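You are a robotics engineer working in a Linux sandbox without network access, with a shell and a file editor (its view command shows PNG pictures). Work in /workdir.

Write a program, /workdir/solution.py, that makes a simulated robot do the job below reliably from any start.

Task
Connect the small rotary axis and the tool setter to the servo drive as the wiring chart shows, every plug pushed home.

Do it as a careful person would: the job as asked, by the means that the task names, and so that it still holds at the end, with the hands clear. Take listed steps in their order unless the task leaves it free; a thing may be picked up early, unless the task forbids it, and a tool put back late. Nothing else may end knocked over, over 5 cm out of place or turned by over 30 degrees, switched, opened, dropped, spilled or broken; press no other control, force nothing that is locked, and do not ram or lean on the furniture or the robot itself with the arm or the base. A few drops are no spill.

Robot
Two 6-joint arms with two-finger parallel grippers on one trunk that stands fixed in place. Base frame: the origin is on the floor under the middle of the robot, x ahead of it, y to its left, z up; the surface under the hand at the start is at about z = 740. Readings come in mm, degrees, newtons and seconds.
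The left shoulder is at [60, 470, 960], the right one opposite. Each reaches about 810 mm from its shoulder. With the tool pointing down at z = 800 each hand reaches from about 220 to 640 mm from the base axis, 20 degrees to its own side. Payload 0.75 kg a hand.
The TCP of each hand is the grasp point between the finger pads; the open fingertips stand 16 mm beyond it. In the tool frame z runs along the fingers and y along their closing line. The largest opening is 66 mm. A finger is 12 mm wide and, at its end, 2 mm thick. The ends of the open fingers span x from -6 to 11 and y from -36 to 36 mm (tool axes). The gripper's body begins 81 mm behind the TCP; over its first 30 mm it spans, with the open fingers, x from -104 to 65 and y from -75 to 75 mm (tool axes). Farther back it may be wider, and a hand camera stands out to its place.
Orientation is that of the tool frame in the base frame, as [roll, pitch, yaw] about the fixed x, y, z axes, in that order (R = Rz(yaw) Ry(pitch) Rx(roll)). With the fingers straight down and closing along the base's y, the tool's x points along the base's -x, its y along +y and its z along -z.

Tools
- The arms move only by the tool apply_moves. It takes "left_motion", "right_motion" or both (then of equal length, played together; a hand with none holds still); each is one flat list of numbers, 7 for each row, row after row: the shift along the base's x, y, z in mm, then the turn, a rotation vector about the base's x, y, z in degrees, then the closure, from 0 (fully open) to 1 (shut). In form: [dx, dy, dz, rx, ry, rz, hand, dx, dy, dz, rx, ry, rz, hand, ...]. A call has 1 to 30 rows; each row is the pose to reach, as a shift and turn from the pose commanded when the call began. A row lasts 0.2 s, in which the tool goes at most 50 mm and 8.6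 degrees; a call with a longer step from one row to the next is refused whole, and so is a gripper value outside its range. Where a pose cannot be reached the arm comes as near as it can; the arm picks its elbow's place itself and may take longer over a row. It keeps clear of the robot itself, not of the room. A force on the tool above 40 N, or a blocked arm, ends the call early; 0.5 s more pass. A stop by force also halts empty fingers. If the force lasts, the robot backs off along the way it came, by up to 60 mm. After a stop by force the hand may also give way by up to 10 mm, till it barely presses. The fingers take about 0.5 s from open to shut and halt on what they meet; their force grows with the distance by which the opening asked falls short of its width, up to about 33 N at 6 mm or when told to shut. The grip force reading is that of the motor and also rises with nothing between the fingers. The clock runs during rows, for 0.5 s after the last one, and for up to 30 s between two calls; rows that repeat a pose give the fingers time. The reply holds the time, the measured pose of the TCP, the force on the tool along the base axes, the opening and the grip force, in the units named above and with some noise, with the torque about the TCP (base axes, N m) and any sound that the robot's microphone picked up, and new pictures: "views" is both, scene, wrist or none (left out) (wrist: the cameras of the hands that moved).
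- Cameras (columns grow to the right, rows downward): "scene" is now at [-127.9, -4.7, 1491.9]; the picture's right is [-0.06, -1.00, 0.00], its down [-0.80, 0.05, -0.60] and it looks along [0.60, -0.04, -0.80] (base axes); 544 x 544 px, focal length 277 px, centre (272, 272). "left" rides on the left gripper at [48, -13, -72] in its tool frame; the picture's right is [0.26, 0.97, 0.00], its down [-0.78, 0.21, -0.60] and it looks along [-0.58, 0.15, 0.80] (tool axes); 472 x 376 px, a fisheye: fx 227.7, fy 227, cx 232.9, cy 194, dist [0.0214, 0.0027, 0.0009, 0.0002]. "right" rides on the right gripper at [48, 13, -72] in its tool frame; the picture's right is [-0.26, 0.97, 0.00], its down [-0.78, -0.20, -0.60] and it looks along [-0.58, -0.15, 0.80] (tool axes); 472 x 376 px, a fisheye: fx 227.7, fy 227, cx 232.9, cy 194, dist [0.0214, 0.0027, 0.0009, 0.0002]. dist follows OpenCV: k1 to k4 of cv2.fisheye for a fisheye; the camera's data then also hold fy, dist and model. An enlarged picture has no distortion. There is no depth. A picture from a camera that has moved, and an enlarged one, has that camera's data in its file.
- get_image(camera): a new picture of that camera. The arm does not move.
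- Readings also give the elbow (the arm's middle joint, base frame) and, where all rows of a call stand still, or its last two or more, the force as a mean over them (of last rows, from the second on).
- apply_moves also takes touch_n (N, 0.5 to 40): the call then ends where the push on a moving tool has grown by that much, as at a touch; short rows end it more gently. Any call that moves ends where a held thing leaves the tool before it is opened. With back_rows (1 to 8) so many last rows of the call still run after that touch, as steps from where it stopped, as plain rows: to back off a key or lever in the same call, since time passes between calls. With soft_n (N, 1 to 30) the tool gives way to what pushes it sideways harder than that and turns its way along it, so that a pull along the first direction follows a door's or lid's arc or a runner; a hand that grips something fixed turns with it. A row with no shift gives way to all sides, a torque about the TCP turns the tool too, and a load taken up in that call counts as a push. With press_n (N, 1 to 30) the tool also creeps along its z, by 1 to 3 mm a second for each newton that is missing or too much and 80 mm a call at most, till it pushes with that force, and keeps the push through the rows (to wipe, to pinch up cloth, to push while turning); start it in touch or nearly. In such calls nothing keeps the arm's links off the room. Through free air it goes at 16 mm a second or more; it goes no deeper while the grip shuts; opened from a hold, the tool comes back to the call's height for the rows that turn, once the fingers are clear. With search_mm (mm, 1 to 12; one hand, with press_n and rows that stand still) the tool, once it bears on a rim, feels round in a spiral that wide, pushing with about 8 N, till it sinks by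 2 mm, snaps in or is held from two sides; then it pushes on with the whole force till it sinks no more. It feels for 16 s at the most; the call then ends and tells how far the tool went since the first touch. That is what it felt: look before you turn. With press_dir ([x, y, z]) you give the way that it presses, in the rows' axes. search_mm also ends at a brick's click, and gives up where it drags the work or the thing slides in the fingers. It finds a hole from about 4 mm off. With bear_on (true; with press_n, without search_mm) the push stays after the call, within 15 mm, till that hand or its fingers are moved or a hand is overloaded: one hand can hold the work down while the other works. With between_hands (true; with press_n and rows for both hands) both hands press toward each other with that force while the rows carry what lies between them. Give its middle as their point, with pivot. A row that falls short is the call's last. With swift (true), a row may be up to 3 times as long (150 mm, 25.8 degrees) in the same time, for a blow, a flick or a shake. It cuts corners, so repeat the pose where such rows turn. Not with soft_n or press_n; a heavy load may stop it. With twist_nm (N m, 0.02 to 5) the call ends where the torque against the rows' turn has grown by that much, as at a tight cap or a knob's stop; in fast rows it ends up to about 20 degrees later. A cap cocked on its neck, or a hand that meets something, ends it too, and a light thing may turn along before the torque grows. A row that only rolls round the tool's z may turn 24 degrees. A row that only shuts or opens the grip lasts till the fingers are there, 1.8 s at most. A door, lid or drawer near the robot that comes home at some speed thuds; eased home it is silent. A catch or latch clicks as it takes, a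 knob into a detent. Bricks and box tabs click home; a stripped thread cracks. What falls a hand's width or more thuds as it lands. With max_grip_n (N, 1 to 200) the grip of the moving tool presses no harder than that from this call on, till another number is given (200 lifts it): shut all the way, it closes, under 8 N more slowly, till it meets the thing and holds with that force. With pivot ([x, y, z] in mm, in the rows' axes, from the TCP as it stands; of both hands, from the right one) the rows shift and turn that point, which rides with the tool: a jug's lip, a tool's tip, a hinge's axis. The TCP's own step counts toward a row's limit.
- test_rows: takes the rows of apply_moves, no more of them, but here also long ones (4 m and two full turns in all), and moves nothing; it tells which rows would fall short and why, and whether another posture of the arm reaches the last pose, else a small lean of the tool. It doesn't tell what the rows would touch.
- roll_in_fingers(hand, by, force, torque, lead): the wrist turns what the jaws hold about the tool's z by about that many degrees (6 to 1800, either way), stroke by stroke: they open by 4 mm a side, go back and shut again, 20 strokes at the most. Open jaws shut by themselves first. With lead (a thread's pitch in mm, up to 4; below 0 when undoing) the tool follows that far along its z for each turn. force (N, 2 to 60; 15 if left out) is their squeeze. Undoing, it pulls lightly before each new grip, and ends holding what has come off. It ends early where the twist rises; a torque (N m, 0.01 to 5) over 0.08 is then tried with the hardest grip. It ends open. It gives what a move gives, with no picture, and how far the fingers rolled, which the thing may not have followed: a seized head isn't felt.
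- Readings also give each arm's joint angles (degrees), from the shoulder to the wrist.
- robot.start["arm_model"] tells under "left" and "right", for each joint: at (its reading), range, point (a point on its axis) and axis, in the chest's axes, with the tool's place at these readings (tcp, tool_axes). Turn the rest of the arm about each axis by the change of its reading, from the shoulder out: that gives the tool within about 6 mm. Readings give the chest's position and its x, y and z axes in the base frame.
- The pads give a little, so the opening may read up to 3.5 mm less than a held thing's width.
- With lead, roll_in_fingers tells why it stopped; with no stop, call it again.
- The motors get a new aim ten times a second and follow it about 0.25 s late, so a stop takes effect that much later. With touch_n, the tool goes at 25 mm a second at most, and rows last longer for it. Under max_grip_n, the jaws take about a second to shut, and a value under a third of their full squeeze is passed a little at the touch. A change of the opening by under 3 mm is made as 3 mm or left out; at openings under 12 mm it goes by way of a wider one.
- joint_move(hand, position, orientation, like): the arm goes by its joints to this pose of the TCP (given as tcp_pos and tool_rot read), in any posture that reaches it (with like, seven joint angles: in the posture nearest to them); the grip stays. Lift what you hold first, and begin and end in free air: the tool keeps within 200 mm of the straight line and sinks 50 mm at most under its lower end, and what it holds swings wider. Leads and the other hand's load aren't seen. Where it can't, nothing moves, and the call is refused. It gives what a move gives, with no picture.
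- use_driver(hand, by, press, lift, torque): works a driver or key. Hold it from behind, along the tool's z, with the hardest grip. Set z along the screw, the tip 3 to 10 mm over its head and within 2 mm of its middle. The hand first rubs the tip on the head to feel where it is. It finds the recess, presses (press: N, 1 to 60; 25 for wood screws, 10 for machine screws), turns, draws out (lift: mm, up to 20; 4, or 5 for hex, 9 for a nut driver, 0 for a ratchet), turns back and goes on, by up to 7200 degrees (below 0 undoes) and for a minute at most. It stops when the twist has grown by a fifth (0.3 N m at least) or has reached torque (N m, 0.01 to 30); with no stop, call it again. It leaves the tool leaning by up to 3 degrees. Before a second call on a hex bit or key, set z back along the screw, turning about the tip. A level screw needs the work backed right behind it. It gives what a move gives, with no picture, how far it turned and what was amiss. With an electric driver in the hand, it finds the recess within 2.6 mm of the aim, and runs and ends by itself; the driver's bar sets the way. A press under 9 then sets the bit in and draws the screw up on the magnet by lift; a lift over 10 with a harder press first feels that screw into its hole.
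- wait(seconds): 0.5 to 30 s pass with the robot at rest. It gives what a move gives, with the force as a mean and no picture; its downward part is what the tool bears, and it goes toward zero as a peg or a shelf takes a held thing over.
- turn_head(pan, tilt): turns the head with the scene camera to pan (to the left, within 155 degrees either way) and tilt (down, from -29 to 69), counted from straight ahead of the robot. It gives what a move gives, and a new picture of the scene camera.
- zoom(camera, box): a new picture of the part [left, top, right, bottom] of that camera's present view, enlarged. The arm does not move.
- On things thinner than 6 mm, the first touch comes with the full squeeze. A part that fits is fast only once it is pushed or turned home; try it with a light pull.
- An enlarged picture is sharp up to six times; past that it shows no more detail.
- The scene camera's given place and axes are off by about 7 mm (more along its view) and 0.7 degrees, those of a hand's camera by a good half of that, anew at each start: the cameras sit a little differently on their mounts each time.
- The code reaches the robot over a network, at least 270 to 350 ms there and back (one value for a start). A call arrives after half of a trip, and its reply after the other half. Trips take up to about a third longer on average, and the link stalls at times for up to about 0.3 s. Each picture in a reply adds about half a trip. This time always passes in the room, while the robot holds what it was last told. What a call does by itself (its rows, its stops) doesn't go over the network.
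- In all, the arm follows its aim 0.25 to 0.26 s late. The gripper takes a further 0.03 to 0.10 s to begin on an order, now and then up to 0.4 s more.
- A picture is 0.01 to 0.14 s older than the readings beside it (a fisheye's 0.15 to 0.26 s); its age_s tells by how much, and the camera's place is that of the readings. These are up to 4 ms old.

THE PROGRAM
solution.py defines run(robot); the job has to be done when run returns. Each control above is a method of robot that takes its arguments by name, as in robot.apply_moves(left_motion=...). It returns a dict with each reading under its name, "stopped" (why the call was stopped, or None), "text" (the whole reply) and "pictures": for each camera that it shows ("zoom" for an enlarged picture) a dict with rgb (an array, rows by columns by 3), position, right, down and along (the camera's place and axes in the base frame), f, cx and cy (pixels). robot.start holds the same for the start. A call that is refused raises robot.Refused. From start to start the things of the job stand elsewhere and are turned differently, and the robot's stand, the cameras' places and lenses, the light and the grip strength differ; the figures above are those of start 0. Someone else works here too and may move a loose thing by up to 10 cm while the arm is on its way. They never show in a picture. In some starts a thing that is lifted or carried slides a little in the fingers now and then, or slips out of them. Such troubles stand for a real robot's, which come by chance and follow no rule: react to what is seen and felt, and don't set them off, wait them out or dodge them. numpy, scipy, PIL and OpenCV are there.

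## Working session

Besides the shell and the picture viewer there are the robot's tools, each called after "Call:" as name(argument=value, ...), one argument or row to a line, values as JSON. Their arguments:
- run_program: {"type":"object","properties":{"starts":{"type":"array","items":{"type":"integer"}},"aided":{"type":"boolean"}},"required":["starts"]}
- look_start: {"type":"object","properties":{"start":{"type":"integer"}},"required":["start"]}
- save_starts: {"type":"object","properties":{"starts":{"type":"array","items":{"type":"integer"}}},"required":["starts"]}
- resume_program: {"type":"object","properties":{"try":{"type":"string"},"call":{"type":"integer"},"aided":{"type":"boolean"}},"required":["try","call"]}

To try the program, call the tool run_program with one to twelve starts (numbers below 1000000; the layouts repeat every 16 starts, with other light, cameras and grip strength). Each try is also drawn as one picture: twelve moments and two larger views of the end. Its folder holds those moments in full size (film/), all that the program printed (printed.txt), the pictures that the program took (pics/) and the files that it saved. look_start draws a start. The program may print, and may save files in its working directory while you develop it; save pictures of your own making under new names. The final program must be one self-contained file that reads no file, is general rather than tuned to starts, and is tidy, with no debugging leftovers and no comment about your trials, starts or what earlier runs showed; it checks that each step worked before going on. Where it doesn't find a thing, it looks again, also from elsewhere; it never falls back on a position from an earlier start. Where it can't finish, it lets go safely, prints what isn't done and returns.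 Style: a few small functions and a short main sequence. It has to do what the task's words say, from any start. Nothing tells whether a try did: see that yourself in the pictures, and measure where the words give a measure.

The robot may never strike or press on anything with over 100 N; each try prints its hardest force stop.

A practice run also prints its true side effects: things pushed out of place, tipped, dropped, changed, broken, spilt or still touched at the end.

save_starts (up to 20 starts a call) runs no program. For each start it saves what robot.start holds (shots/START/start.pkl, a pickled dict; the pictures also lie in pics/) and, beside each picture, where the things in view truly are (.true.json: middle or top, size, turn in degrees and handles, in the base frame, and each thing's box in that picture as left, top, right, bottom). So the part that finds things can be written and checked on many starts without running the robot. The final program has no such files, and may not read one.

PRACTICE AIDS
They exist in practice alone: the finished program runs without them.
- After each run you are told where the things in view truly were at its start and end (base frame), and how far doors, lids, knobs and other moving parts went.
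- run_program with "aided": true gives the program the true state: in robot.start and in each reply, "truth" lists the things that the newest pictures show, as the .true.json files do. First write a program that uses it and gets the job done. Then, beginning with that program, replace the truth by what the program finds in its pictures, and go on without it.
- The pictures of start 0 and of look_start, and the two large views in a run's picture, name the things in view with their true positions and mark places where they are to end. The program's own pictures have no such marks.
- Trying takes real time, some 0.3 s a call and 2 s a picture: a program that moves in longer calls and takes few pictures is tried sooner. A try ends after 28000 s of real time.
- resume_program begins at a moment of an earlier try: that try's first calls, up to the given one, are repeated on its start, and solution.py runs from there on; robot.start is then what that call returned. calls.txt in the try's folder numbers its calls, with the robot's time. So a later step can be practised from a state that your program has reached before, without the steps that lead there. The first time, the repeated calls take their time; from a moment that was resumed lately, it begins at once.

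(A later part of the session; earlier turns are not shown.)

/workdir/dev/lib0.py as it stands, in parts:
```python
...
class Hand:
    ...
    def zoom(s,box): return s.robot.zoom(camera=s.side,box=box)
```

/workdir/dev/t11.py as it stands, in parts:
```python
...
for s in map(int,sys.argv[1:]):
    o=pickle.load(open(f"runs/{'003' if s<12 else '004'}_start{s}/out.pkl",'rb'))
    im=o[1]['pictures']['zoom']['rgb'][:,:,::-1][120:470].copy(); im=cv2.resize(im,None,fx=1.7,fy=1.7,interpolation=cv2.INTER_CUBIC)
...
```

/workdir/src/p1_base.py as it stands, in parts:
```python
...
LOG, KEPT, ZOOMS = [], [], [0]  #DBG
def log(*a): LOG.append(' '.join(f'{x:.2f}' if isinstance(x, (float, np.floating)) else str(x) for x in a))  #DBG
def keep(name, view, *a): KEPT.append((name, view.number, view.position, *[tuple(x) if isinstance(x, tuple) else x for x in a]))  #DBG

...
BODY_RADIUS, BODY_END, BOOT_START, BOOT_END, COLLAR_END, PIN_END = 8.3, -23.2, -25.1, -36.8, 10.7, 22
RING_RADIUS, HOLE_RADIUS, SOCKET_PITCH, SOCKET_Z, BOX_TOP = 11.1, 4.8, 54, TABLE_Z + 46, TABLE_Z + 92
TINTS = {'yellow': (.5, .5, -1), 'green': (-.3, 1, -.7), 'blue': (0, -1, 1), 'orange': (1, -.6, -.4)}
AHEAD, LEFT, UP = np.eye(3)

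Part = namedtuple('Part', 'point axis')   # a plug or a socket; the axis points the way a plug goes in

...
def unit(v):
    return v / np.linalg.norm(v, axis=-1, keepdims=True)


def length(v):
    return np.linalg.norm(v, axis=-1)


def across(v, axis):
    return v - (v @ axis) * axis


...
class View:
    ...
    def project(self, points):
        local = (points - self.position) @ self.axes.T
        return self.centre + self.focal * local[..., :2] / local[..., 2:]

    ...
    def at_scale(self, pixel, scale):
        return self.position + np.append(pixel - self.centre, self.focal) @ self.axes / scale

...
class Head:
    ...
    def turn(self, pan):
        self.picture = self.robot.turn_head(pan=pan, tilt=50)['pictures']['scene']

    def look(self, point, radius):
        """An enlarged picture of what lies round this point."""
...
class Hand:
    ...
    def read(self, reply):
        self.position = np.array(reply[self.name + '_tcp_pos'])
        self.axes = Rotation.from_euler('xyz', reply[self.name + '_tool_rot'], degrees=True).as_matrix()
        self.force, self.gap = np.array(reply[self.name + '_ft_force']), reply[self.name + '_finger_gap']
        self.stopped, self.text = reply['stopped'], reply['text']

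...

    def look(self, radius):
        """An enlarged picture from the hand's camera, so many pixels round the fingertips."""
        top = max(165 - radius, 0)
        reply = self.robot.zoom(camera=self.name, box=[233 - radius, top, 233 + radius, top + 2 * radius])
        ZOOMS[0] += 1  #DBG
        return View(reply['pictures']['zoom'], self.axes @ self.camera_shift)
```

Call:
run_program(
  starts=[16,17,18,19,20,21,22,23],
  aided=true,
)

```text
start 16: the program ran to its end; ended at 39 s after 25 calls; force stops 0; side effects: none; picture: runs/011_start16/film.png
truly, at the start (base frame, mm): orange lead middle [417.0, -2.0, 744.0]; orange plug middle [360.0, 233.0, 748.0], turned 15.0 degrees; orange plug middle [478.0, -234.0, 748.0], turned 8.0 degrees; green lead middle [337.0, -83.0, 743.0]; green plug middle [323.0, 159.0, 748.0], turned 3.0 degrees; green plug middle [352.0, -325.0, 748.0], turned 3.0 degrees; blue lead middle [453.0, -103.0, 743.0]; blue plug middle [460.0, 137.0, 748.0], turned 4.0 degrees; blue plug middle [448.0, -342.0, 748.0], turned 2.0 degrees; yellow lead middle [455.0, 131.0, 744.0]; yellow plug middle [472.0, -29.0, 751.0], turned 66.0 degrees; wiring chart middle [715.0, -112.0, 873.0], turned -90.0 degrees
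truly, at the end (base frame, mm): orange lead middle [417.0, -2.0, 744.0]; orange plug middle [360.0, 233.0, 748.0], turned 15.0 degrees; orange plug middle [478.0, -234.0, 748.0], turned 8.0 degrees; green lead middle [337.0, -83.0, 743.0]; green plug middle [323.0, 159.0, 748.0], turned 3.0 degrees; green plug middle [352.0, -325.0, 748.0], turned 3.0 degrees; blue lead middle [453.0, -103.0, 743.0]; blue plug middle [460.0, 137.0, 748.0], turned 4.0 degrees; blue plug middle [448.0, -342.0, 748.0], turned 2.0 degrees; yellow lead middle [455.0, 131.0, 744.0]; yellow plug middle [472.0, -29.0, 751.0], turned 66.0 degrees; stepped top jaw middle [343.0, 445.0, 760.0], turned 3.0 degrees; master jaw middle [335.0, 530.0, 759.0], turned -6.0 degrees; stepped top jaw middle [428.0, 445.0, 760.0], turned -4.0 degrees; master jaw middle [420.0, 530.0, 759.0], turned 7.0 degrees; stepped top jaw middle [513.0, 446.0, 760.0], turned 9.0 degrees

start 17: the program ran to its end; ended at 37 s after 25 calls; force stops 0; side effects: none; picture: runs/011_start17/film.png
truly, at the start (base frame, mm): orange lead middle [235.0, 22.0, 743.0]; orange plug middle [234.0, 265.0, 748.0], turned 0.0 degrees; orange plug middle [237.0, -220.0, 748.0], turned 0.0 degrees; green lead middle [275.0, 109.0, 743.0]; green plug middle [271.0, 351.0, 748.0], turned 1.0 degrees; green plug middle [280.0, -134.0, 748.0], turned 1.0 degrees; blue lead middle [383.0, 130.0, 743.0]; blue plug middle [384.0, 373.0, 748.0], turned 0.0 degrees; blue plug middle [382.0, -112.0, 748.0], turned 0.0 degrees; yellow lead middle [390.0, 243.0, 746.0]; yellow plug middle [389.0, 87.0, 748.0], turned -2.0 degrees; wiring chart middle [675.0, -5.0, 873.0], turned -86.0 degrees; stepped top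 jaw middle [378.0, 545.0, 760.0], turned -4.0 degrees; stepped top jaw middle [293.0, 545.0, 760.0], turned 3.0 degrees; stepped top jaw middle [463.0, 545.0, 760.0], turned 9.0 degrees
truly, at the end (base frame, mm): orange lead middle [235.0, 22.0, 743.0]; orange plug middle [234.0, 265.0, 748.0], turned 0.0 degrees; orange plug middle [237.0, -220.0, 748.0], turned 0.0 degrees; green lead middle [275.0, 109.0, 743.0]; green plug middle [271.0, 351.0, 748.0], turned 1.0 degrees; green plug middle [280.0, -134.0, 748.0], turned 1.0 degrees; blue lead middle [383.0, 130.0, 743.0]; blue plug middle [384.0, 373.0, 748.0], turned 0.0 degrees; blue plug middle [382.0, -112.0, 748.0], turned 0.0 degrees; yellow lead middle [390.0, 243.0, 746.0]; yellow plug middle [389.0, 87.0, 748.0], turned -2.0 degrees; stepped top jaw middle [293.0, 545.0, 760.0], turned 3.0 degrees; rest pad middle [327.0, -627.0, 761.0], turned -90.0 degrees; stepped top jaw middle [378.0, 545.0, 760.0], turned -4.0 degrees; locating pin middle [373.0, -627.0, 769.0], turned -90.0 degrees; heel post middle [327.0, -669.0, 771.0], turned -90.0 degrees

start 18: the program ran to its end; ended at 37 s after 25 calls; force stops 0; side effects: none; picture: runs/011_start18/film.png
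truly, at the start (base frame, mm): orange lead middle [326.0, 118.0, 743.0]; orange plug middle [276.0, 355.0, 748.0], turned 12.0 degrees; orange plug middle [377.0, -119.0, 748.0], turned 12.0 degrees; green lead middle [261.0, -33.0, 743.0]; green plug middle [272.0, 210.0, 748.0], turned -3.0 degrees; green plug middle [250.0, -275.0, 748.0], turned -3.0 degrees; blue lead middle [418.0, -48.0, 743.0]; blue plug middle [416.0, 194.0, 748.0], turned 1.0 degrees; blue plug middle [421.0, -291.0, 748.0], turned 1.0 degrees; yellow lead middle [395.0, 247.0, 744.0]; yellow plug middle [400.0, 92.0, 748.0], turned -1.0 degrees; wiring chart middle [672.0, 58.0, 873.0], turned -90.0 degrees
truly, at the end (base frame, mm): orange lead middle [326.0, 118.0, 743.0]; orange plug middle [276.0, 355.0, 748.0], turned 12.0 degrees; orange plug middle [377.0, -119.0, 748.0], turned 12.0 degrees; green lead middle [261.0, -33.0, 743.0]; green plug middle [272.0, 210.0, 748.0], turned -3.0 degrees; green plug middle [250.0, -275.0, 748.0], turned -3.0 degrees; blue lead middle [418.0, -48.0, 743.0]; blue plug middle [416.0, 194.0, 748.0], turned 1.0 degrees; blue plug middle [421.0, -291.0, 748.0], turned 1.0 degrees; yellow lead middle [395.0, 247.0, 744.0]; yellow plug middle [400.0, 92.0, 748.0], turned -1.0 degrees; stepped top jaw middle [293.0, 545.0, 760.0], turned 3.0 degrees; stepped top jaw middle [378.0, 545.0, 760.0], turned -4.0 degrees; rest pad middle [327.0, -627.0, 761.0], turned -90.0 degrees; locating pin middle [373.0, -627.0, 769.0], turned -90.0 degrees; master jaw middle [285.0, 630.0, 759.0], turned -6.0 degrees

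start 19: the program ran to its end; ended at 38 s after 25 calls; force stops 0; side effects: none; picture: runs/011_start19/film.png
truly, at the start (base frame, mm): orange lead middle [301.0, 37.0, 743.0]; orange plug middle [304.0, 280.0, 748.0], turned -1.0 degrees; orange plug middle [298.0, -205.0, 748.0], turned -1.0 degrees; green lead middle [375.0, 20.0, 743.0]; green plug middle [361.0, 262.0, 748.0], turned 3.0 degrees; green plug middle [388.0, -223.0, 748.0], turned 3.0 degrees; blue lead middle [454.0, 61.0, 743.0]; blue plug middle [452.0, 303.0, 748.0], turned 0.0 degrees; blue plug middle [455.0, -182.0, 748.0], turned 0.0 degrees; yellow lead middle [498.0, 217.0, 744.0]; yellow plug middle [478.0, 50.0, 748.0], turned -3.0 degrees; stepped top jaw middle [393.0, 545.0, 760.0], turned 3.0 degrees; stepped top jaw middle [478.0, 545.0, 760.0], turned -4.0 degrees
truly, at the end (base frame, mm): orange lead middle [301.0, 37.0, 743.0]; orange plug middle [304.0, 280.0, 748.0], turned -1.0 degrees; orange plug middle [298.0, -205.0, 748.0], turned -1.0 degrees; green lead middle [375.0, 20.0, 743.0]; green plug middle [361.0, 262.0, 748.0], turned 3.0 degrees; green plug middle [388.0, -223.0, 748.0], turned 3.0 degrees; blue lead middle [454.0, 61.0, 743.0]; blue plug middle [452.0, 303.0, 748.0], turned 0.0 degrees; blue plug middle [455.0, -182.0, 748.0], turned 0.0 degrees; yellow lead middle [498.0, 217.0, 744.0]; yellow plug middle [478.0, 50.0, 748.0], turned -3.0 degrees; stepped top jaw middle [393.0, 545.0, 760.0], turned 3.0 degrees; rest pad middle [427.0, -627.0, 761.0], turned -90.0 degrees; master jaw middle [385.0, 630.0, 759.0], turned -6.0 degrees; stepped top jaw middle [478.0, 545.0, 760.0], turned -4.0 degrees; heel post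 middle [427.0, -669.0, 771.0], turned -90.0 degrees

start 20: the program ran to its end; ended at 38 s after 25 calls; force stops 0; side effects: none; picture: runs/011_start20/film.png
truly, at the start (base frame, mm): orange lead middle [332.0, 29.0, 745.0]; orange plug middle [339.0, 270.0, 749.0], turned -6.0 degrees; orange plug middle [334.0, -210.0, 748.0], turned 0.0 degrees; green lead middle [340.0, 131.0, 743.0]; green plug middle [299.0, 369.0, 748.0], turned 11.0 degrees; green plug middle [378.0, -106.0, 748.0], turned 4.0 degrees; blue lead middle [532.0, 2.0, 743.0]; blue plug middle [536.0, 246.0, 748.0], turned -4.0 degrees; blue plug middle [538.0, -241.0, 748.0], turned 0.0 degrees; yellow lead middle [520.0, 238.0, 744.0]; yellow plug middle [508.0, 66.0, 748.0], turned 8.0 degrees; stepped top jaw middle [393.0, 595.0, 760.0], turned 3.0 degrees; stepped top jaw middle [478.0, 595.0, 760.0], turned -4.0 degrees
truly, at the end (base frame, mm): orange lead middle [332.0, 29.0, 745.0]; orange plug middle [339.0, 270.0, 749.0], turned -6.0 degrees; orange plug middle [334.0, -210.0, 748.0], turned 0.0 degrees; green lead middle [340.0, 131.0, 743.0]; green plug middle [299.0, 369.0, 748.0], turned 11.0 degrees; green plug middle [378.0, -106.0, 748.0], turned 4.0 degrees; blue lead middle [532.0, 2.0, 743.0]; blue plug middle [536.0, 246.0, 748.0], turned -4.0 degrees; blue plug middle [538.0, -241.0, 748.0], turned 0.0 degrees; yellow lead middle [520.0, 238.0, 744.0]; yellow plug middle [508.0, 66.0, 748.0], turned 8.0 degrees; rest pad middle [427.0, -577.0, 761.0], turned -90.0 degrees; stepped top jaw middle [393.0, 595.0, 760.0], turned 3.0 degrees; heel post middle [427.0, -619.0, 771.0], turned -90.0 degrees; locating pin middle [473.0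, -577.0, 769.0], turned -90.0 degrees; stepped top jaw middle [478.0, 595.0, 760.0], turned -4.0 degrees

start 21: the program ran to its end; ended at 39 s after 25 calls; force stops 0; side effects: none; picture: runs/011_start21/film.png
truly, at the start (base frame, mm): orange lead middle [293.0, 72.0, 743.0]; orange plug middle [298.0, 314.0, 748.0], turned -1.0 degrees; orange plug middle [289.0, -171.0, 748.0], turned -1.0 degrees; green lead middle [382.0, -26.0, 743.0]; green plug middle [327.0, 210.0, 748.0], turned 13.0 degrees; green plug middle [436.0, -262.0, 748.0], turned 13.0 degrees; blue lead middle [480.0, -102.0, 743.0]; blue plug middle [488.0, 140.0, 748.0], turned -2.0 degrees; blue plug middle [472.0, -345.0, 748.0], turned -2.0 degrees; yellow lead middle [446.0, 181.0, 744.0]; yellow plug middle [435.0, 17.0, 748.0], turned -4.0 degrees; wiring chart middle [728.0, -12.0, 873.0], turned -87.0 degrees
truly, at the end (base frame, mm): orange lead middle [293.0, 72.0, 743.0]; orange plug middle [298.0, 314.0, 748.0], turned -1.0 degrees; orange plug middle [289.0, -171.0, 748.0], turned -1.0 degrees; green lead middle [382.0, -26.0, 743.0]; green plug middle [327.0, 210.0, 748.0], turned 13.0 degrees; green plug middle [436.0, -262.0, 748.0], turned 13.0 degrees; blue lead middle [480.0, -102.0, 743.0]; blue plug middle [488.0, 140.0, 748.0], turned -2.0 degrees; blue plug middle [472.0, -345.0, 748.0], turned -2.0 degrees; yellow lead middle [446.0, 181.0, 744.0]; yellow plug middle [435.0, 17.0, 748.0], turned -4.0 degrees; stepped top jaw middle [343.0, 495.0, 760.0], turned 3.0 degrees; master jaw middle [335.0, 580.0, 759.0], turned -6.0 degrees; stepped top jaw middle [428.0, 495.0, 760.0], turned -4.0 degrees; master jaw middle [420.0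, 580.0, 759.0], turned 7.0 degrees; rest pad middle [377.0, -677.0, 761.0], turned -90.0 degrees

start 22: the program ran to its end; ended at 38 s after 25 calls; force stops 0; side effects: none; picture: runs/011_start22/film.png
truly, at the start (base frame, mm): orange lead middle [261.0, 52.0, 743.0]; orange plug middle [271.0, 294.0, 748.0], turned -2.0 degrees; orange plug middle [250.0, -190.0, 748.0], turned -2.0 degrees; green lead middle [406.0, 123.0, 744.0]; green plug middle [374.0, 355.0, 748.0], turned 11.0 degrees; green plug middle [467.0, -96.0, 748.0], turned 22.0 degrees; blue lead middle [418.0, -38.0, 744.0]; blue plug middle [385.0, 188.0, 748.0], turned -18.0 degrees; blue plug middle [472.0, -269.0, 748.0], turned 11.0 degrees; yellow lead middle [454.0, 250.0, 744.0]; yellow plug middle [490.0, 102.0, 748.0], turned 23.0 degrees; wiring chart middle [735.0, 9.0, 873.0], turned -89.0 degrees; stepped top jaw middle [343.0, 545.0, 760.0], turned 3.0 degrees; stepped top jaw middle [428.0, 545.0, 760.0], turned -4.0 degrees
truly, at the end (base frame, mm): orange lead middle [261.0, 52.0, 743.0]; orange plug middle [271.0, 294.0, 748.0], turned -2.0 degrees; orange plug middle [250.0, -190.0, 748.0], turned -2.0 degrees; green lead middle [406.0, 123.0, 744.0]; green plug middle [374.0, 355.0, 748.0], turned 11.0 degrees; green plug middle [467.0, -96.0, 748.0], turned 22.0 degrees; blue lead middle [418.0, -38.0, 744.0]; blue plug middle [385.0, 188.0, 748.0], turned -18.0 degrees; blue plug middle [472.0, -269.0, 748.0], turned 11.0 degrees; yellow lead middle [454.0, 250.0, 744.0]; yellow plug middle [490.0, 102.0, 748.0], turned 23.0 degrees; stepped top jaw middle [343.0, 545.0, 760.0], turned 3.0 degrees; rest pad middle [377.0, -627.0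, 761.0], turned -90.0 degrees; stepped top jaw middle [428.0, 545.0, 760.0], turned -4.0 degrees; master jaw middle [335.0, 630.0, 759.0], turned -6.0 degrees; locating pin middle [423.0, -627.0, 769.0], turned -90.0 degrees

start 23: the program ran to its end; ended at 38 s after 25 calls; force stops 0; side effects: none; picture: runs/011_start23/film.png
truly, at the start (base frame, mm): orange lead middle [250.0, -103.0, 743.0]; orange plug middle [240.0, 139.0, 748.0], turned 2.0 degrees; orange plug middle [260.0, -345.0, 748.0], turned 2.0 degrees; green lead middle [451.0, -101.0, 743.0]; green plug middle [471.0, 141.0, 748.0], turned -5.0 degrees; green plug middle [430.0, -343.0, 748.0], turned -5.0 degrees; blue lead middle [352.0, -70.0, 743.0]; blue plug middle [316.0, 170.0, 748.0], turned 8.0 degrees; blue plug middle [388.0, -310.0, 748.0], turned 8.0 degrees; yellow lead middle [449.0, 120.0, 744.0]; yellow plug middle [433.0, -47.0, 748.0], turned -1.0 degrees
truly, at the end (base frame, mm): orange lead middle [250.0, -103.0, 743.0]; orange plug middle [240.0, 139.0, 748.0], turned 2.0 degrees; orange plug middle [260.0, -345.0, 748.0], turned 2.0 degrees; green lead middle [451.0, -101.0, 743.0]; green plug middle [471.0, 141.0, 748.0], turned -5.0 degrees; green plug middle [430.0, -343.0, 748.0], turned -5.0 degrees; blue lead middle [352.0, -70.0, 743.0]; blue plug middle [316.0, 170.0, 748.0], turned 8.0 degrees; blue plug middle [388.0, -310.0, 748.0], turned 8.0 degrees; yellow lead middle [449.0, 120.0, 744.0]; yellow plug middle [433.0, -47.0, 748.0], turned -1.0 degrees; stepped top jaw middle [343.0, 445.0, 760.0], turned 3.0 degrees; master jaw middle [335.0, 530.0, 759.0], turned -6.0 degrees; stepped top jaw middle [428.0, 445.0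, 760.0], turned -4.0 degrees; master jaw middle [420.0, 530.0, 759.0], turned 7.0 degrees; stepped top jaw middle [513.0, 445.0, 760.0], turned 9.0 degrees
```

```bash
cd /workdir; cat > dev/ld.py <<'E'
import sys,glob,json,pickle,cv2,numpy as np,os
sys.path.insert(0,'/workdir')
NS={}
def src(*parts):
    for f in sorted(glob.glob('/workdir/src/p*.py')):
        exec(compile(open(f).read(),f,'exec'),NS)
    return NS
def runs(pat): return sorted(glob.glob('/workdir/runs/'+pat),key=lambda d:(d.split('_start')[0],int(d.split('_start')[1])))
def view(d,k,pos=None):
    f=sorted(glob.glob(d+'/pics/*_zoom.json'),key=lambda f:int(os.path.basename(f).split('_')[0]))[k-1]; p=json.load(open(f)); p['rgb']=cv2.imread(f[:-4]+'png')[:,:,::-1].copy()
    v=NS['View'](p,0)
    if pos is not None: v.position=np.array(pos)
    v.number=k
    return v
def kept(d,*names):
    for name,k,pos,*a in pickle.load(open(d+'/out.pkl','rb')):
        if not names or name in names: yield (name,view(d,k,pos),*a)
def draw(v,cs=(),size=400,text=''):
    k=size/len(v.rgb); im=cv2.resize((255*(v.rgb[:,:,::-1]/255)**0.8).astype('u1'),None,fx=k,fy=k,interpolation=cv2.INTER_AREA if k<1 else cv2.INTER_CUBIC)
    for c in cs:
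        for q in (v.project(c) if np.shape(c)[-1]==3 else c): cv2.circle(im,tuple(((np.array(q)+.5)*k-.5).round().astype(int)),1,(0,0,255),-1)
    cv2.putText(im,text,(4,16),0,0.55,(0,0,255),2); return im
def sheet(ims,cols,name='a'):
    ims=list(ims)
    while len(ims)%cols: ims.append(np.zeros_like(ims[0]))
    cv2.imwrite(f'/workdir/dev/{name}.png',np.vstack([np.hstack(ims[i:i+cols]) for i in range(0,len(ims),cols)]))
E
python3 - <<'E'
import sys; sys.path.insert(0,'/workdir/dev')
from ld import *; src()
sheet([draw(k[1],size=230,text=d[-2:]) for n in ('cal','panel') for d in runs('011*') for k in kept(d,n)],8)
E
grep -v '^   ' runs/011_start22/log.txt; grep '^   ' runs/011_start22/log.txt | cut -c1-170
```

```text
[[ 494.2  194.7  786. ]
 [ 493.6  140.4  786. ]
 [ 492.8   86.1  786. ]
 [ 492.1   32.2  786. ]
 [ 490.4 -102.9  786. ]
 [ 803.1 -138.3  786. ]
 [ 489.5 -157.   786. ]
 [ 488.8 -210.8  786. ]]
   l t: 2.9 by [-98.5 292.8  67.3] [-0.4 -0.5  0. ] p [ 284.   468.6 1064.2] F [ 2.9 -0.4  0.9] gap 66.00 
   r t: 6.1 by [ -47.2 -335.6   68.2] [ 0.6 -0.5 -0.1] p [ 283.1 -467.7 1062.8] F [ 2.5 -0.2 -0.2] gap 66.00 
   l t: 15.0 by [ 116.  -118.6  -14.2] [  0.4 -70.4   0.4] p [ 396.3  351.4 1054.5] F [-0.1  0.2  0.7] gap 66.00 
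   l t: 18.4 by [  31.9 -238.1 -138.5] [ 0.7 26.1  0.2] p [427.6 116.8 911. ] F [-0.9  3.1  0.5] gap 66.00 
   l t: 19.6 by [  0.6  -3.5 -53. ] [-0.9 -0.1  0.4] p [429.8 110.9 862.4] F [ 1.5 -0.4  1.7] gap 66.00 
   l t: 21.3 by [-1.6  2.4 53.6] [ 0.1  0.  -0.4] p [425.5 115.8 890.8] F [ 0.1  0.1 -2. ] gap 66.00 
   l t: 24.9 by [-145.5  354.3  169.3] [-2.  43.6  0.9] p [ 283.1  465.3 1077. ] F [ 0.4  0.6 -1.5] gap 66.00 
   r t: 28.0 by [116.9 117.7 -12.8] [ -0.7 -70.4  -0.3] p [ 396.7 -352.  1056. ] F [ 0.9 -0.1  1.9] gap 66.00 
   r t: 31.3 by [  27.9  195.1 -140. ] [-0.5 25.8  0.2] p [ 423.  -161.9  909.7] F [-2.9 -2.5  0.3] gap 66.00 
   r t: 32.5 by [  1.6   5.  -51.7] [ 0.9 -0.2 -0.5] p [ 427.7 -153.4  863.5] F [0.7 0.3 0.3] gap 66.00 
   r t: 34.2 by [-3.1 -3.5 52.5] [-0.3  0.   0.5] p [ 420.8 -159.8  893.7] F [ 0.1 -0.5 -1.2] gap 66.00 
   r t: 37.6 by [-140.8 -310.1  166.4] [ 1.5 43.6 -1.2] p [ 283.1 -463.  1074.5] F [-0.8  0.1 -2.6] gap 66.00 
```

View /workdir/dev/a.png

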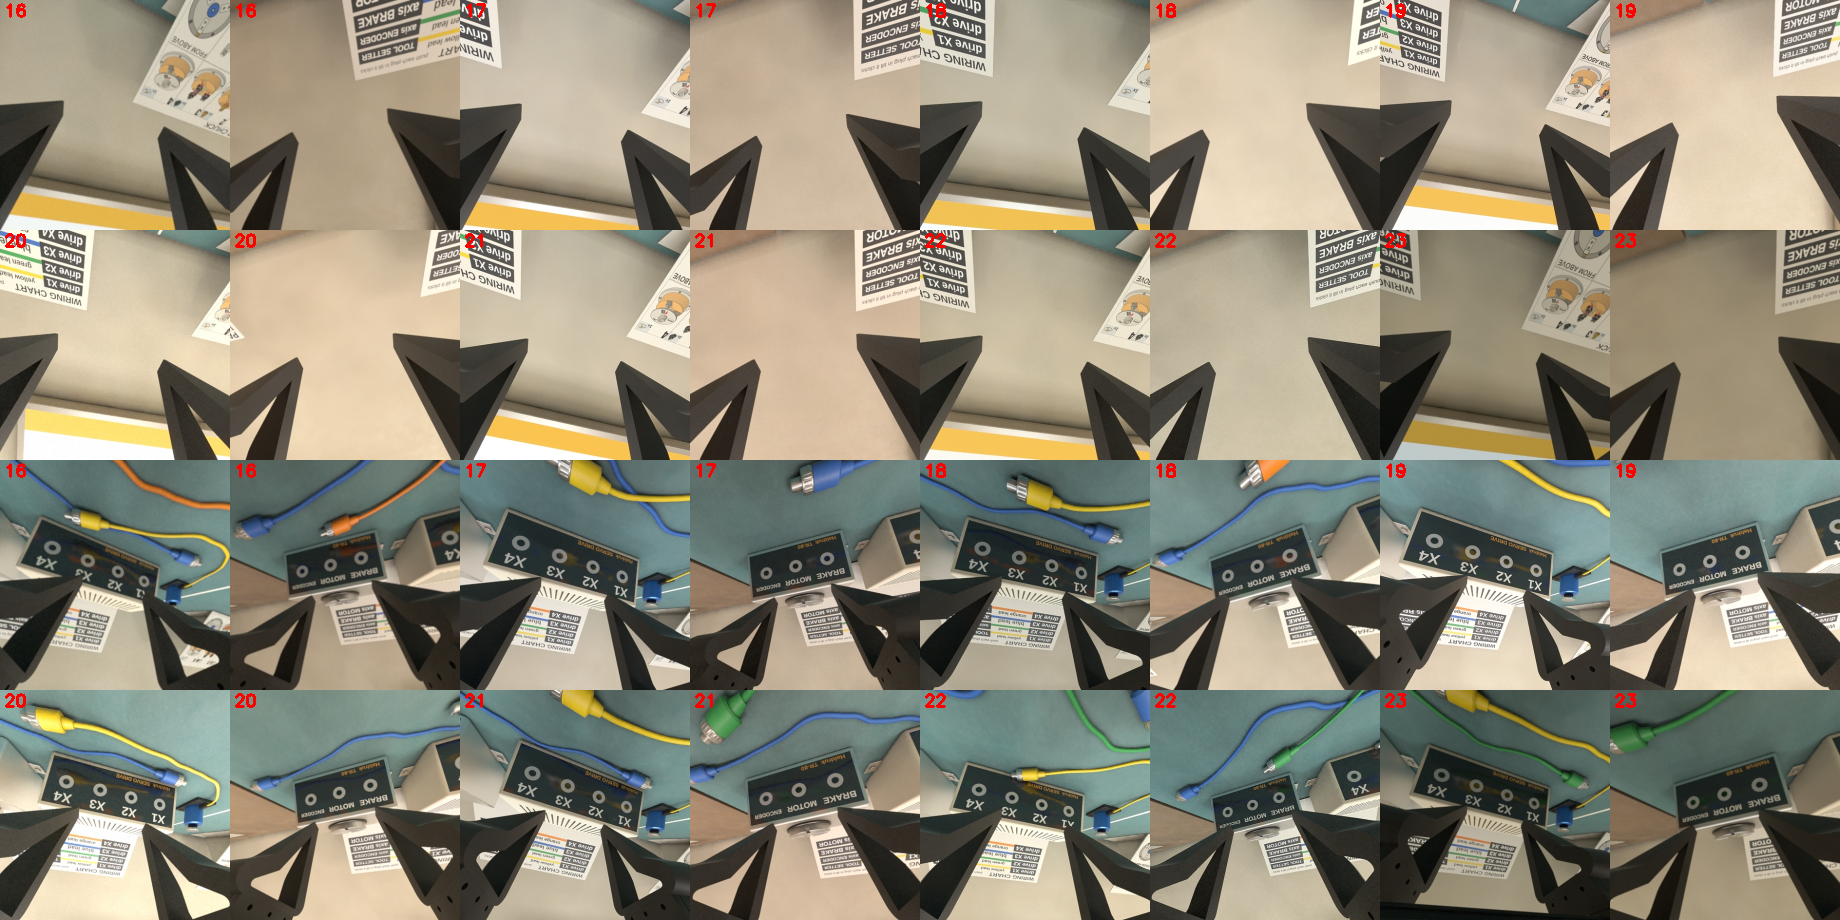

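```bash
cd /workdir; python3 - <<'E'
s=open('src/p1_base.py').read()
s=s.replace('''    def look(self, radius):
        """An enlarged picture from the hand's camera, so many pixels round the fingertips."""
        top = max(165 - radius, 0)
        reply = self.robot.zoom(camera=self.name, box=[233 - radius, top, 233 + radius, top + 2 * radius])
''','''    def look(self, box):
        reply = self.robot.zoom(camera=self.name, box=box)
''')
s=s.replace('''AHEAD, LEFT, UP = np.eye(3)
''','''AHEAD, LEFT, UP = np.eye(3)
CLOSE_UP, WIDE = [133, 65, 333, 265], [103, 0, 363, 260]   # parts of a hand camera's picture
''')
open('src/p1_base.py','w').write(s)
E
cat > src/p2_fit.py <<'E'
# ---------------------------------------------------------------- fitting plugs and socket rings to a picture

def sample(image, pixels):
    pixels = pixels.astype('f4')
    return cv2.remap(image, pixels[..., 0], pixels[..., 1], cv2.INTER_LINEAR, borderMode=cv2.BORDER_REPLICATE)


def smooth(view):
    return cv2.GaussianBlur(view.rgb.astype('f4'), (0, 0), 0.8)


def colour_mask(view, colour):
    logs = np.log(smooth(view) + 8)
    red, blue = logs[..., 0] - logs[..., 1], logs[..., 2] - logs[..., 1]
    return {'yellow': (red > -0.15) & (red < 0.28) & (blue < -0.48), 'green': (red < -0.22) & (blue < -0.22),
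            'blue': (red < -0.15) & (blue > 0.22), 'orange': (red > 0.3) & (blue < -0.3)}[colour].astype('u1')


def paint(image, pixels, value):
    cv2.fillConvexPoly(image, cv2.convexHull(np.round(pixels).astype('i4')), value)


def arc(view, part, along, radius, start=0, end=350, count=36):
    """Points round the part's axis; the angle counts from the side that faces the camera."""
    facing = unit(across(view.position - part.point, part.axis))
    angles = np.radians(np.linspace(start, end, count))[:, None]
    return part.point + along * part.axis + radius * (np.cos(angles) * facing + np.sin(angles) * np.cross(part.axis, facing))


def tube(view, part, *ends):
    return np.vstack([arc(view, part, along, radius) for along, radius in ends])


def flank(view, part, rear, front, side, count):
    """One edge of the silhouette of a cone, whose ends are given as (along, radius)."""
    eye = view.position - part.point
    radius_at_eye = rear[1] + (front[1] - rear[1]) * (eye @ part.axis - rear[0]) / (front[0] - rear[0])
    angle = side * np.degrees(np.arccos(np.clip(radius_at_eye / length(across(eye, part.axis)), -1, 1)))
    return np.linspace(*(arc(view, part, *end, angle, angle, 1)[0] for end in (rear, front)), count)


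def plug_outline(view, plug):
    curves = [arc(view, plug, 0, BODY_RADIUS, -65, 65, 30)]
    for side in (1, -1):
        curves += [curve[::-side] for curve in (
            flank(view, plug, (BODY_END + 1, BODY_RADIUS), (-1, BODY_RADIUS), side, 24),
            flank(view, plug, (BOOT_END + 0.5, 3.4), (BOOT_END + 6, 4.1), side, 10),
            arc(view, plug, BODY_END, BODY_RADIUS, side * 115, side * 85, 10))]
    return curves


def plug_creases(view, plug):
    return [arc(view, plug, BODY_END, BODY_RADIUS, -60, 60, 24), arc(view, plug, BOOT_START, 6.35, -70, 70, 16),
            arc(view, plug, BOOT_END, 3.3, -80, 80, 12)]


def ring_outline(view, ring):
    return [arc(view, ring, 0, RING_RADIUS, 0, 355, 72), arc(view, ring, 0, HOLE_RADIUS, 350, 0)]


def plug_stencil(view, plug):
    """Where the lead's colour should (+) and should not (-) be, as convex patches painted in turn."""
    return [(tube(view, plug, (BODY_END - 2, BODY_RADIUS + 3), (6, BODY_RADIUS + 3)), -0.7),
            (tube(view, plug, (BODY_END, BODY_RADIUS), (0, BODY_RADIUS)), 1),
            (tube(view, plug, (BOOT_START, 4.9), (BOOT_END, 3.3)), 2)]


def ring_stencil(view, ring):
    return [(arc(view, ring, 0, radius), value) for radius, value in ((RING_RADIUS + 3, -1), (RING_RADIUS, 1), (HOLE_RADIUS, -3))]


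def match(view, mask, stencil, part, within):
    """The best score (1 at most) of the stencil, slid across the line of sight, and the part there."""
    middle, scale = view.project(part.point), view.scale(part.point)
    half, reach = int(45 * 1.5), int(within * 1.5)
    template = np.zeros((2 * half + 1,) * 2, 'f4')
    for patch, value in stencil(view, part):
        paint(template, (view.project(patch) - middle) * 1.5 / scale + half, value)
    grid = np.mgrid[-half - reach:half + reach + 1, -half - reach:half + reach + 1].T * scale / 1.5 + middle
    scores = cv2.matchTemplate(sample(mask.astype('f4') * 2 - 1, grid), template, cv2.TM_CCORR) / abs(template).sum()
    _, score, _, (column, row) = cv2.minMaxLoc(scores)
    return score, Part(view.at_scale(grid[half + row, half + column], scale), part.axis)


def best_match(view, mask, stencil, parts, within):
    return max((match(view, mask, stencil, part, within) for part in parts), key=lambda found: found[0])


def nearer_and_farther(view, part, factors):
    return [Part(view.position + factor * (part.point - view.position), part.axis) for factor in factors]


def nudged(part, change):
    side = unit(np.cross(UP, part.axis))
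    return Part(part.point + change[:3], unit(part.axis + np.radians(change[3:]) @ [side, np.cross(part.axis, side)]))


def nearest_edges(image, curve, reach, signed):
    """For each pixel of a curve: the normal, the nearest strong edge along it, and that edge's weight."""
    tangents = unit(np.gradient(curve, axis=0))
    normals, steps = tangents[:, ::-1] * [1, -1], np.arange(-reach - 1, reach + 1.1, 0.5)
    lines = curve[:, None] + normals[:, None] * steps[:, None]
    profiles = np.mean([sample(image, lines + k * tangents[:, None]) for k in (-2, 0, 2)], axis=0)
    slopes, steps = profiles[:, :-2] - profiles[:, 2:], steps[1:-1]
    slopes = slopes if signed else abs(slopes)
    best = np.clip((slopes * np.exp(-0.5 * (steps / reach) ** 2)).argmax(1), 1, len(steps) - 2)
    before, peak, after = (slopes[np.arange(len(curve)), best + k] for k in (-1, 0, 1))
    offsets = steps[best] + 0.25 * np.clip((after - before) / np.maximum(2 * peak - before - after, 1e-6), -2, 2)
    inside = ((curve > 2) & (curve < len(image) - 3)).all(1)
    return normals, curve + normals * offsets[:, None], np.clip(peak / 3, 0, 1) * inside


def fit_edges(view, part, layers, reaches, hidden=None, stiffness=0.05):
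    """Moves the part till its curves lie on the picture's edges; also gives the share of them that then do."""
    def curves(change):
        return [(view.project(curve), image, signed) for model, image, signed in layers for curve in model(view, nudged(part, change))]

    def misses(change):
        return ((np.vstack([curve for curve, _, _ in curves(change)]) - edges) * normals).sum(1)

    change, prior = np.zeros(5), np.array([0.05, 0.05, 0.05, stiffness, stiffness])
    for reach in reaches:
        found = [nearest_edges(image, curve, reach, signed) for curve, image, signed in curves(change)]
        normals, edges, weights = map(np.concatenate, zip(*found))
        if hidden is not None:
            weights = weights * (sample(hidden, edges[None])[0] == 0)
        change = least_squares(lambda c: np.append(weights * misses(c), prior * c), change, loss='cauchy', f_scale=reach / 4, max_nfev=8).x
    return nudged(part, change), np.mean((abs(misses(change)) < 0.7) & (weights > 0.5))


def fit_plug(view, colour, guess, within):
    """The plug in a close picture, or None."""
    mask, image = colour_mask(view, colour), smooth(view)
    score, plug = best_match(view, mask, plug_stencil, nearer_and_farther(view, guess, (0.87, 0.94, 1, 1.07, 1.15)), within)
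    outline = plug_outline, image @ np.array(TINTS[colour], 'f4'), True
    plug, _ = fit_edges(view, plug, [outline], (16, 10, 6, 4))
    plug, share = fit_edges(view, plug, [outline, (plug_creases, image.max(2), False)], (4, 2, 2))
    log('  fit_plug', colour, plug.point, np.degrees(np.arctan2(plug.axis[1], plug.axis[0])), np.degrees(np.arcsin(plug.axis[2])), 'score', score, 'share', share); keep('plug', view, colour, guess, within, plug, share)  #DBG
    return plug if score > 0.4 and share > 0.35 else None


def plug_cover(view, plug):
    cover = np.zeros(view.rgb.shape[:2], 'u1')
    paint(cover, view.project(tube(view, plug, (BODY_END, BODY_RADIUS + 0.7), (COLLAR_END, BODY_RADIUS + 0.7))), 1)
    paint(cover, view.project(tube(view, plug, (0, 5.2), (PIN_END, 5.2))), 1)
    return cover


def fit_ring(view, guess, within, hidden, stiffness):
    """The ring of a socket in a close picture, or None."""
    grey = smooth(view).min(2)
    guesses = nearer_and_farther(view, guess, (0.85, 0.92, 1, 1.08, 1.17) if within > 10 else (1,))
    score, ring = max((best_match(view, np.where(hidden, 0.5, grey > level), ring_stencil, guesses, within) for level in (45, 70, 105)),
                      key=lambda found: found[0])
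    ring, share = fit_edges(view, ring, [(ring_outline, grey, True)], (6, 3, 2, 2), hidden, stiffness)
    log('  fit_ring', ring.point, np.degrees(ring.axis[1:]), 'score', score, 'share', share); keep('ring', view, guess, within, ring, share)  #DBG
    return ring if share > 0.25 else None


def find_rings(view):
    """The middle (in pixels) and the scale of every bright ring that shows whole."""
    grey, rings = smooth(view).min(2), []
    for level in (50, 70, 100, 130):
        outlines, tree = cv2.findContours((grey > level).astype('u1'), cv2.RETR_CCOMP, cv2.CHAIN_APPROX_NONE)
        for hole, parent in zip(outlines, tree[0][:, 3] if outlines else []):
            if parent >= 0 and len(hole) > 11:
                middle, sizes, _ = cv2.fitEllipse(outlines[parent])
                area = np.pi / 4 * np.prod(sizes)
                if abs(cv2.contourArea(outlines[parent]) / area - 1) < 0.04 and 0.12 < cv2.contourArea(hole) / area < 0.35 \
                        and all(length(middle - other) > 5 for other, _ in rings):
                    rings.append((np.array(middle), max(sizes) / (2 * RING_RADIUS)))
    return rings


def find_fingertips(view, hand):
    """How far the hand's camera truly is from its given place (tool axes), from the corners of the open fingers."""
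    grey, pixels = smooth(view).max(2), np.indices(view.rgb.shape[:2]).T
    tips, corners = hand.position + [[8, side * hand.gap / 2, 16] for side in (-1, 1)] @ hand.axes.T, []
    for tip, side in zip(tips, (-1, 1)):
        near = length(pixels - view.project(tip)) < 18 * view.scale(tip)
        dark = near & (grey < np.percentile(grey[near], [3, 75]).mean())
        _, labels = cv2.connectedComponents(cv2.morphologyEx(dark.astype('u1'), cv2.MORPH_OPEN, np.ones((3, 3), 'u1')))
        finger = pixels[labels == np.bincount(labels[labels > 0], minlength=1).argmax()]
        outward = view.project(tip) - view.project(tip + hand.axes @ [-4, 2 * side, -3])
        corners.append(finger[(finger @ outward).argmax()])
    fit = least_squares(lambda shift: (view.project(tips - hand.axes @ shift) - corners).ravel(), np.zeros(3))
    log('  fingertips', hand.name, fit.x, abs(fit.fun).max()); keep('cal', view, hand.position, hand.axes, hand.gap, corners)  #DBG
    return fit.x if abs(fit.fun).max() < 6 and length(fit.x) < 25 else None


E
cat > dev/t12.py <<'E'
import sys; sys.path.insert(0,'/workdir/dev')
from ld import *; globals().update(src())
from types import SimpleNamespace as SN
ims=[]
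for d in runs('011*'):
    for i,(_,v,p,R,gap) in enumerate(kept(d,'cal')):
        find_fingertips(v,SN(position=p,axes=R,gap=gap,name='lr'[i])); print(d[-2:],LOG[-1],end=' | ')
        for c in KEPT[-1][-1]:
            im=cv2.resize(v.rgb[c[1]-25:c[1]+25,c[0]-25:c[0]+25,::-1],None,fx=4,fy=4,interpolation=cv2.INTER_CUBIC); cv2.circle(im,(102,102),2,(0,0,255),-1); ims.append(im)
    print()
sheet(ims,8)
for d in runs('011*'):
    for _,v,p,R,row in kept(d,'panel'):
        rs=[fit_edges(v,Part(v.at_scale(c,s),AHEAD),[(ring_outline,smooth(v).min(2),True)],(4,2,2)) for c,s in find_rings(v)]
        rs=sorted([r for r,q in rs if q>.5 and length(r.point-row.mean(0))<130],key=lambda r:-r.point[1]); P=np.array([r.point for r in rs])
        print(d[-2:],len(rs),length(np.diff(P,axis=0)),P.mean(0)-row.mean(0),np.degrees(np.mean([r.axis for r in rs],0)[1:]),np.degrees(unit(P[0]-P[-1]))[[0,2]])
E
python3 dev/t12.py
```

```text
16   fingertips l [-1.2  2.5  1.1] 1.19 | 16   fingertips r [ 3.4  3.9 -0. ] 1.85 | 
17   fingertips l [-2.3  2.4  7.3] 0.79 | 17   fingertips r [ 8.5  3.7 -3.8] 0.94 | 
18   fingertips l [-1.   2.9  1.6] 1.41 | 18   fingertips r [-3.6  5.6  7.3] 0.70 | 
19   fingertips l [-0.6 -1.2 -5. ] 1.16 | 19   fingertips r [-4.4 -4.2  1.9] 1.25 | 
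20   fingertips l [-1.1  4.8  5. ] 1.13 | 20   fingertips r [ 1.9 -0.2 -2.1] 1.12 | 
21   fingertips l [ 5.   0.4 -3.3] 1.30 | 21   fingertips r [-0.  -3.4  3.5] 1.51 | 
22   fingertips l [-1.7  0.8  7.1] 1.42 | 22   fingertips r [1.8 2.5 1.5] 1.05 | 
23   fingertips l [  1.7  -0.2 -10.5] 0.23 | 23   fingertips r [ 0.  -0.8  6.7] 1.16 | 
16 4 [53.5 53.6 53.4] [  3.4 -23.8   9.3] [-4.8  1.3] [4.8 2.5]
16 3 [53.1 52.8] [ -2.5 -18.4  -2.4] [-2.2 -2. ] [2.8 2.2]
17 4 [55.  54.2 54.2] [-16.2  -3.7   5.8] [-1.8  0.5] [2.3 1. ]
17 3 [53.9 54.5] [-3.9 -9.3  2.4] [-2.3 -0.6] [1.3 1.4]
18 4 [55.2 54.3 54.4] [-9.1 -5.9  2.1] [ 0.5 -0.7] [-0.1 -2.4]
18 3 [53.8 54. ] [-8.9 -8.7  6.6] [0.7 0.4] [-1.2 -1.7]
19 4 [54.8 54.4 54.4] [-12.6 -15.2   0.2] [-0.7  0.7] [ 1.  -0.8]
19 3 [54.1 54.1] [-12.  -15.   -2.7] [-3.1 -0.7] [2.5 0.2]
20 4 [54.7 54.1 54.2] [-0.1 -9.4  1.5] [ 1.5 -1.5] [-1.1 -1.8]
20 3 [54.  54.4] [ 1.3 -4.3 -3.1] [-1.1 -1.3] [0.4 3. ]
21 4 [55.  54.4 54.3] [-10.5   6.7  -0.8] [-1.1 -2. ] [1.6 2.4]
21 3 [54.  54.3] [-19.3   1.1   6. ] [-1.3  0.7] [0.6 1.3]
22 4 [55.3 54.4 54.2] [ 10.4 -14.2  11.8] [0.6 1.4] [ 0.4 -1.8]
22 3 [54.7 55.2] [ 26.4 -24.4   3. ] [-2.6  0.1] [ 1.5 -1.2]
23 4 [54.8 54.2 53.9] [ -2.  -10.5  -3.8] [-1.4 -0.1] [ 2.2 -0.9]
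23 3 [53.7 53.8] [-13.5   5.3   9.6] [-0.2  0.7] [-0.5  1.6]
```

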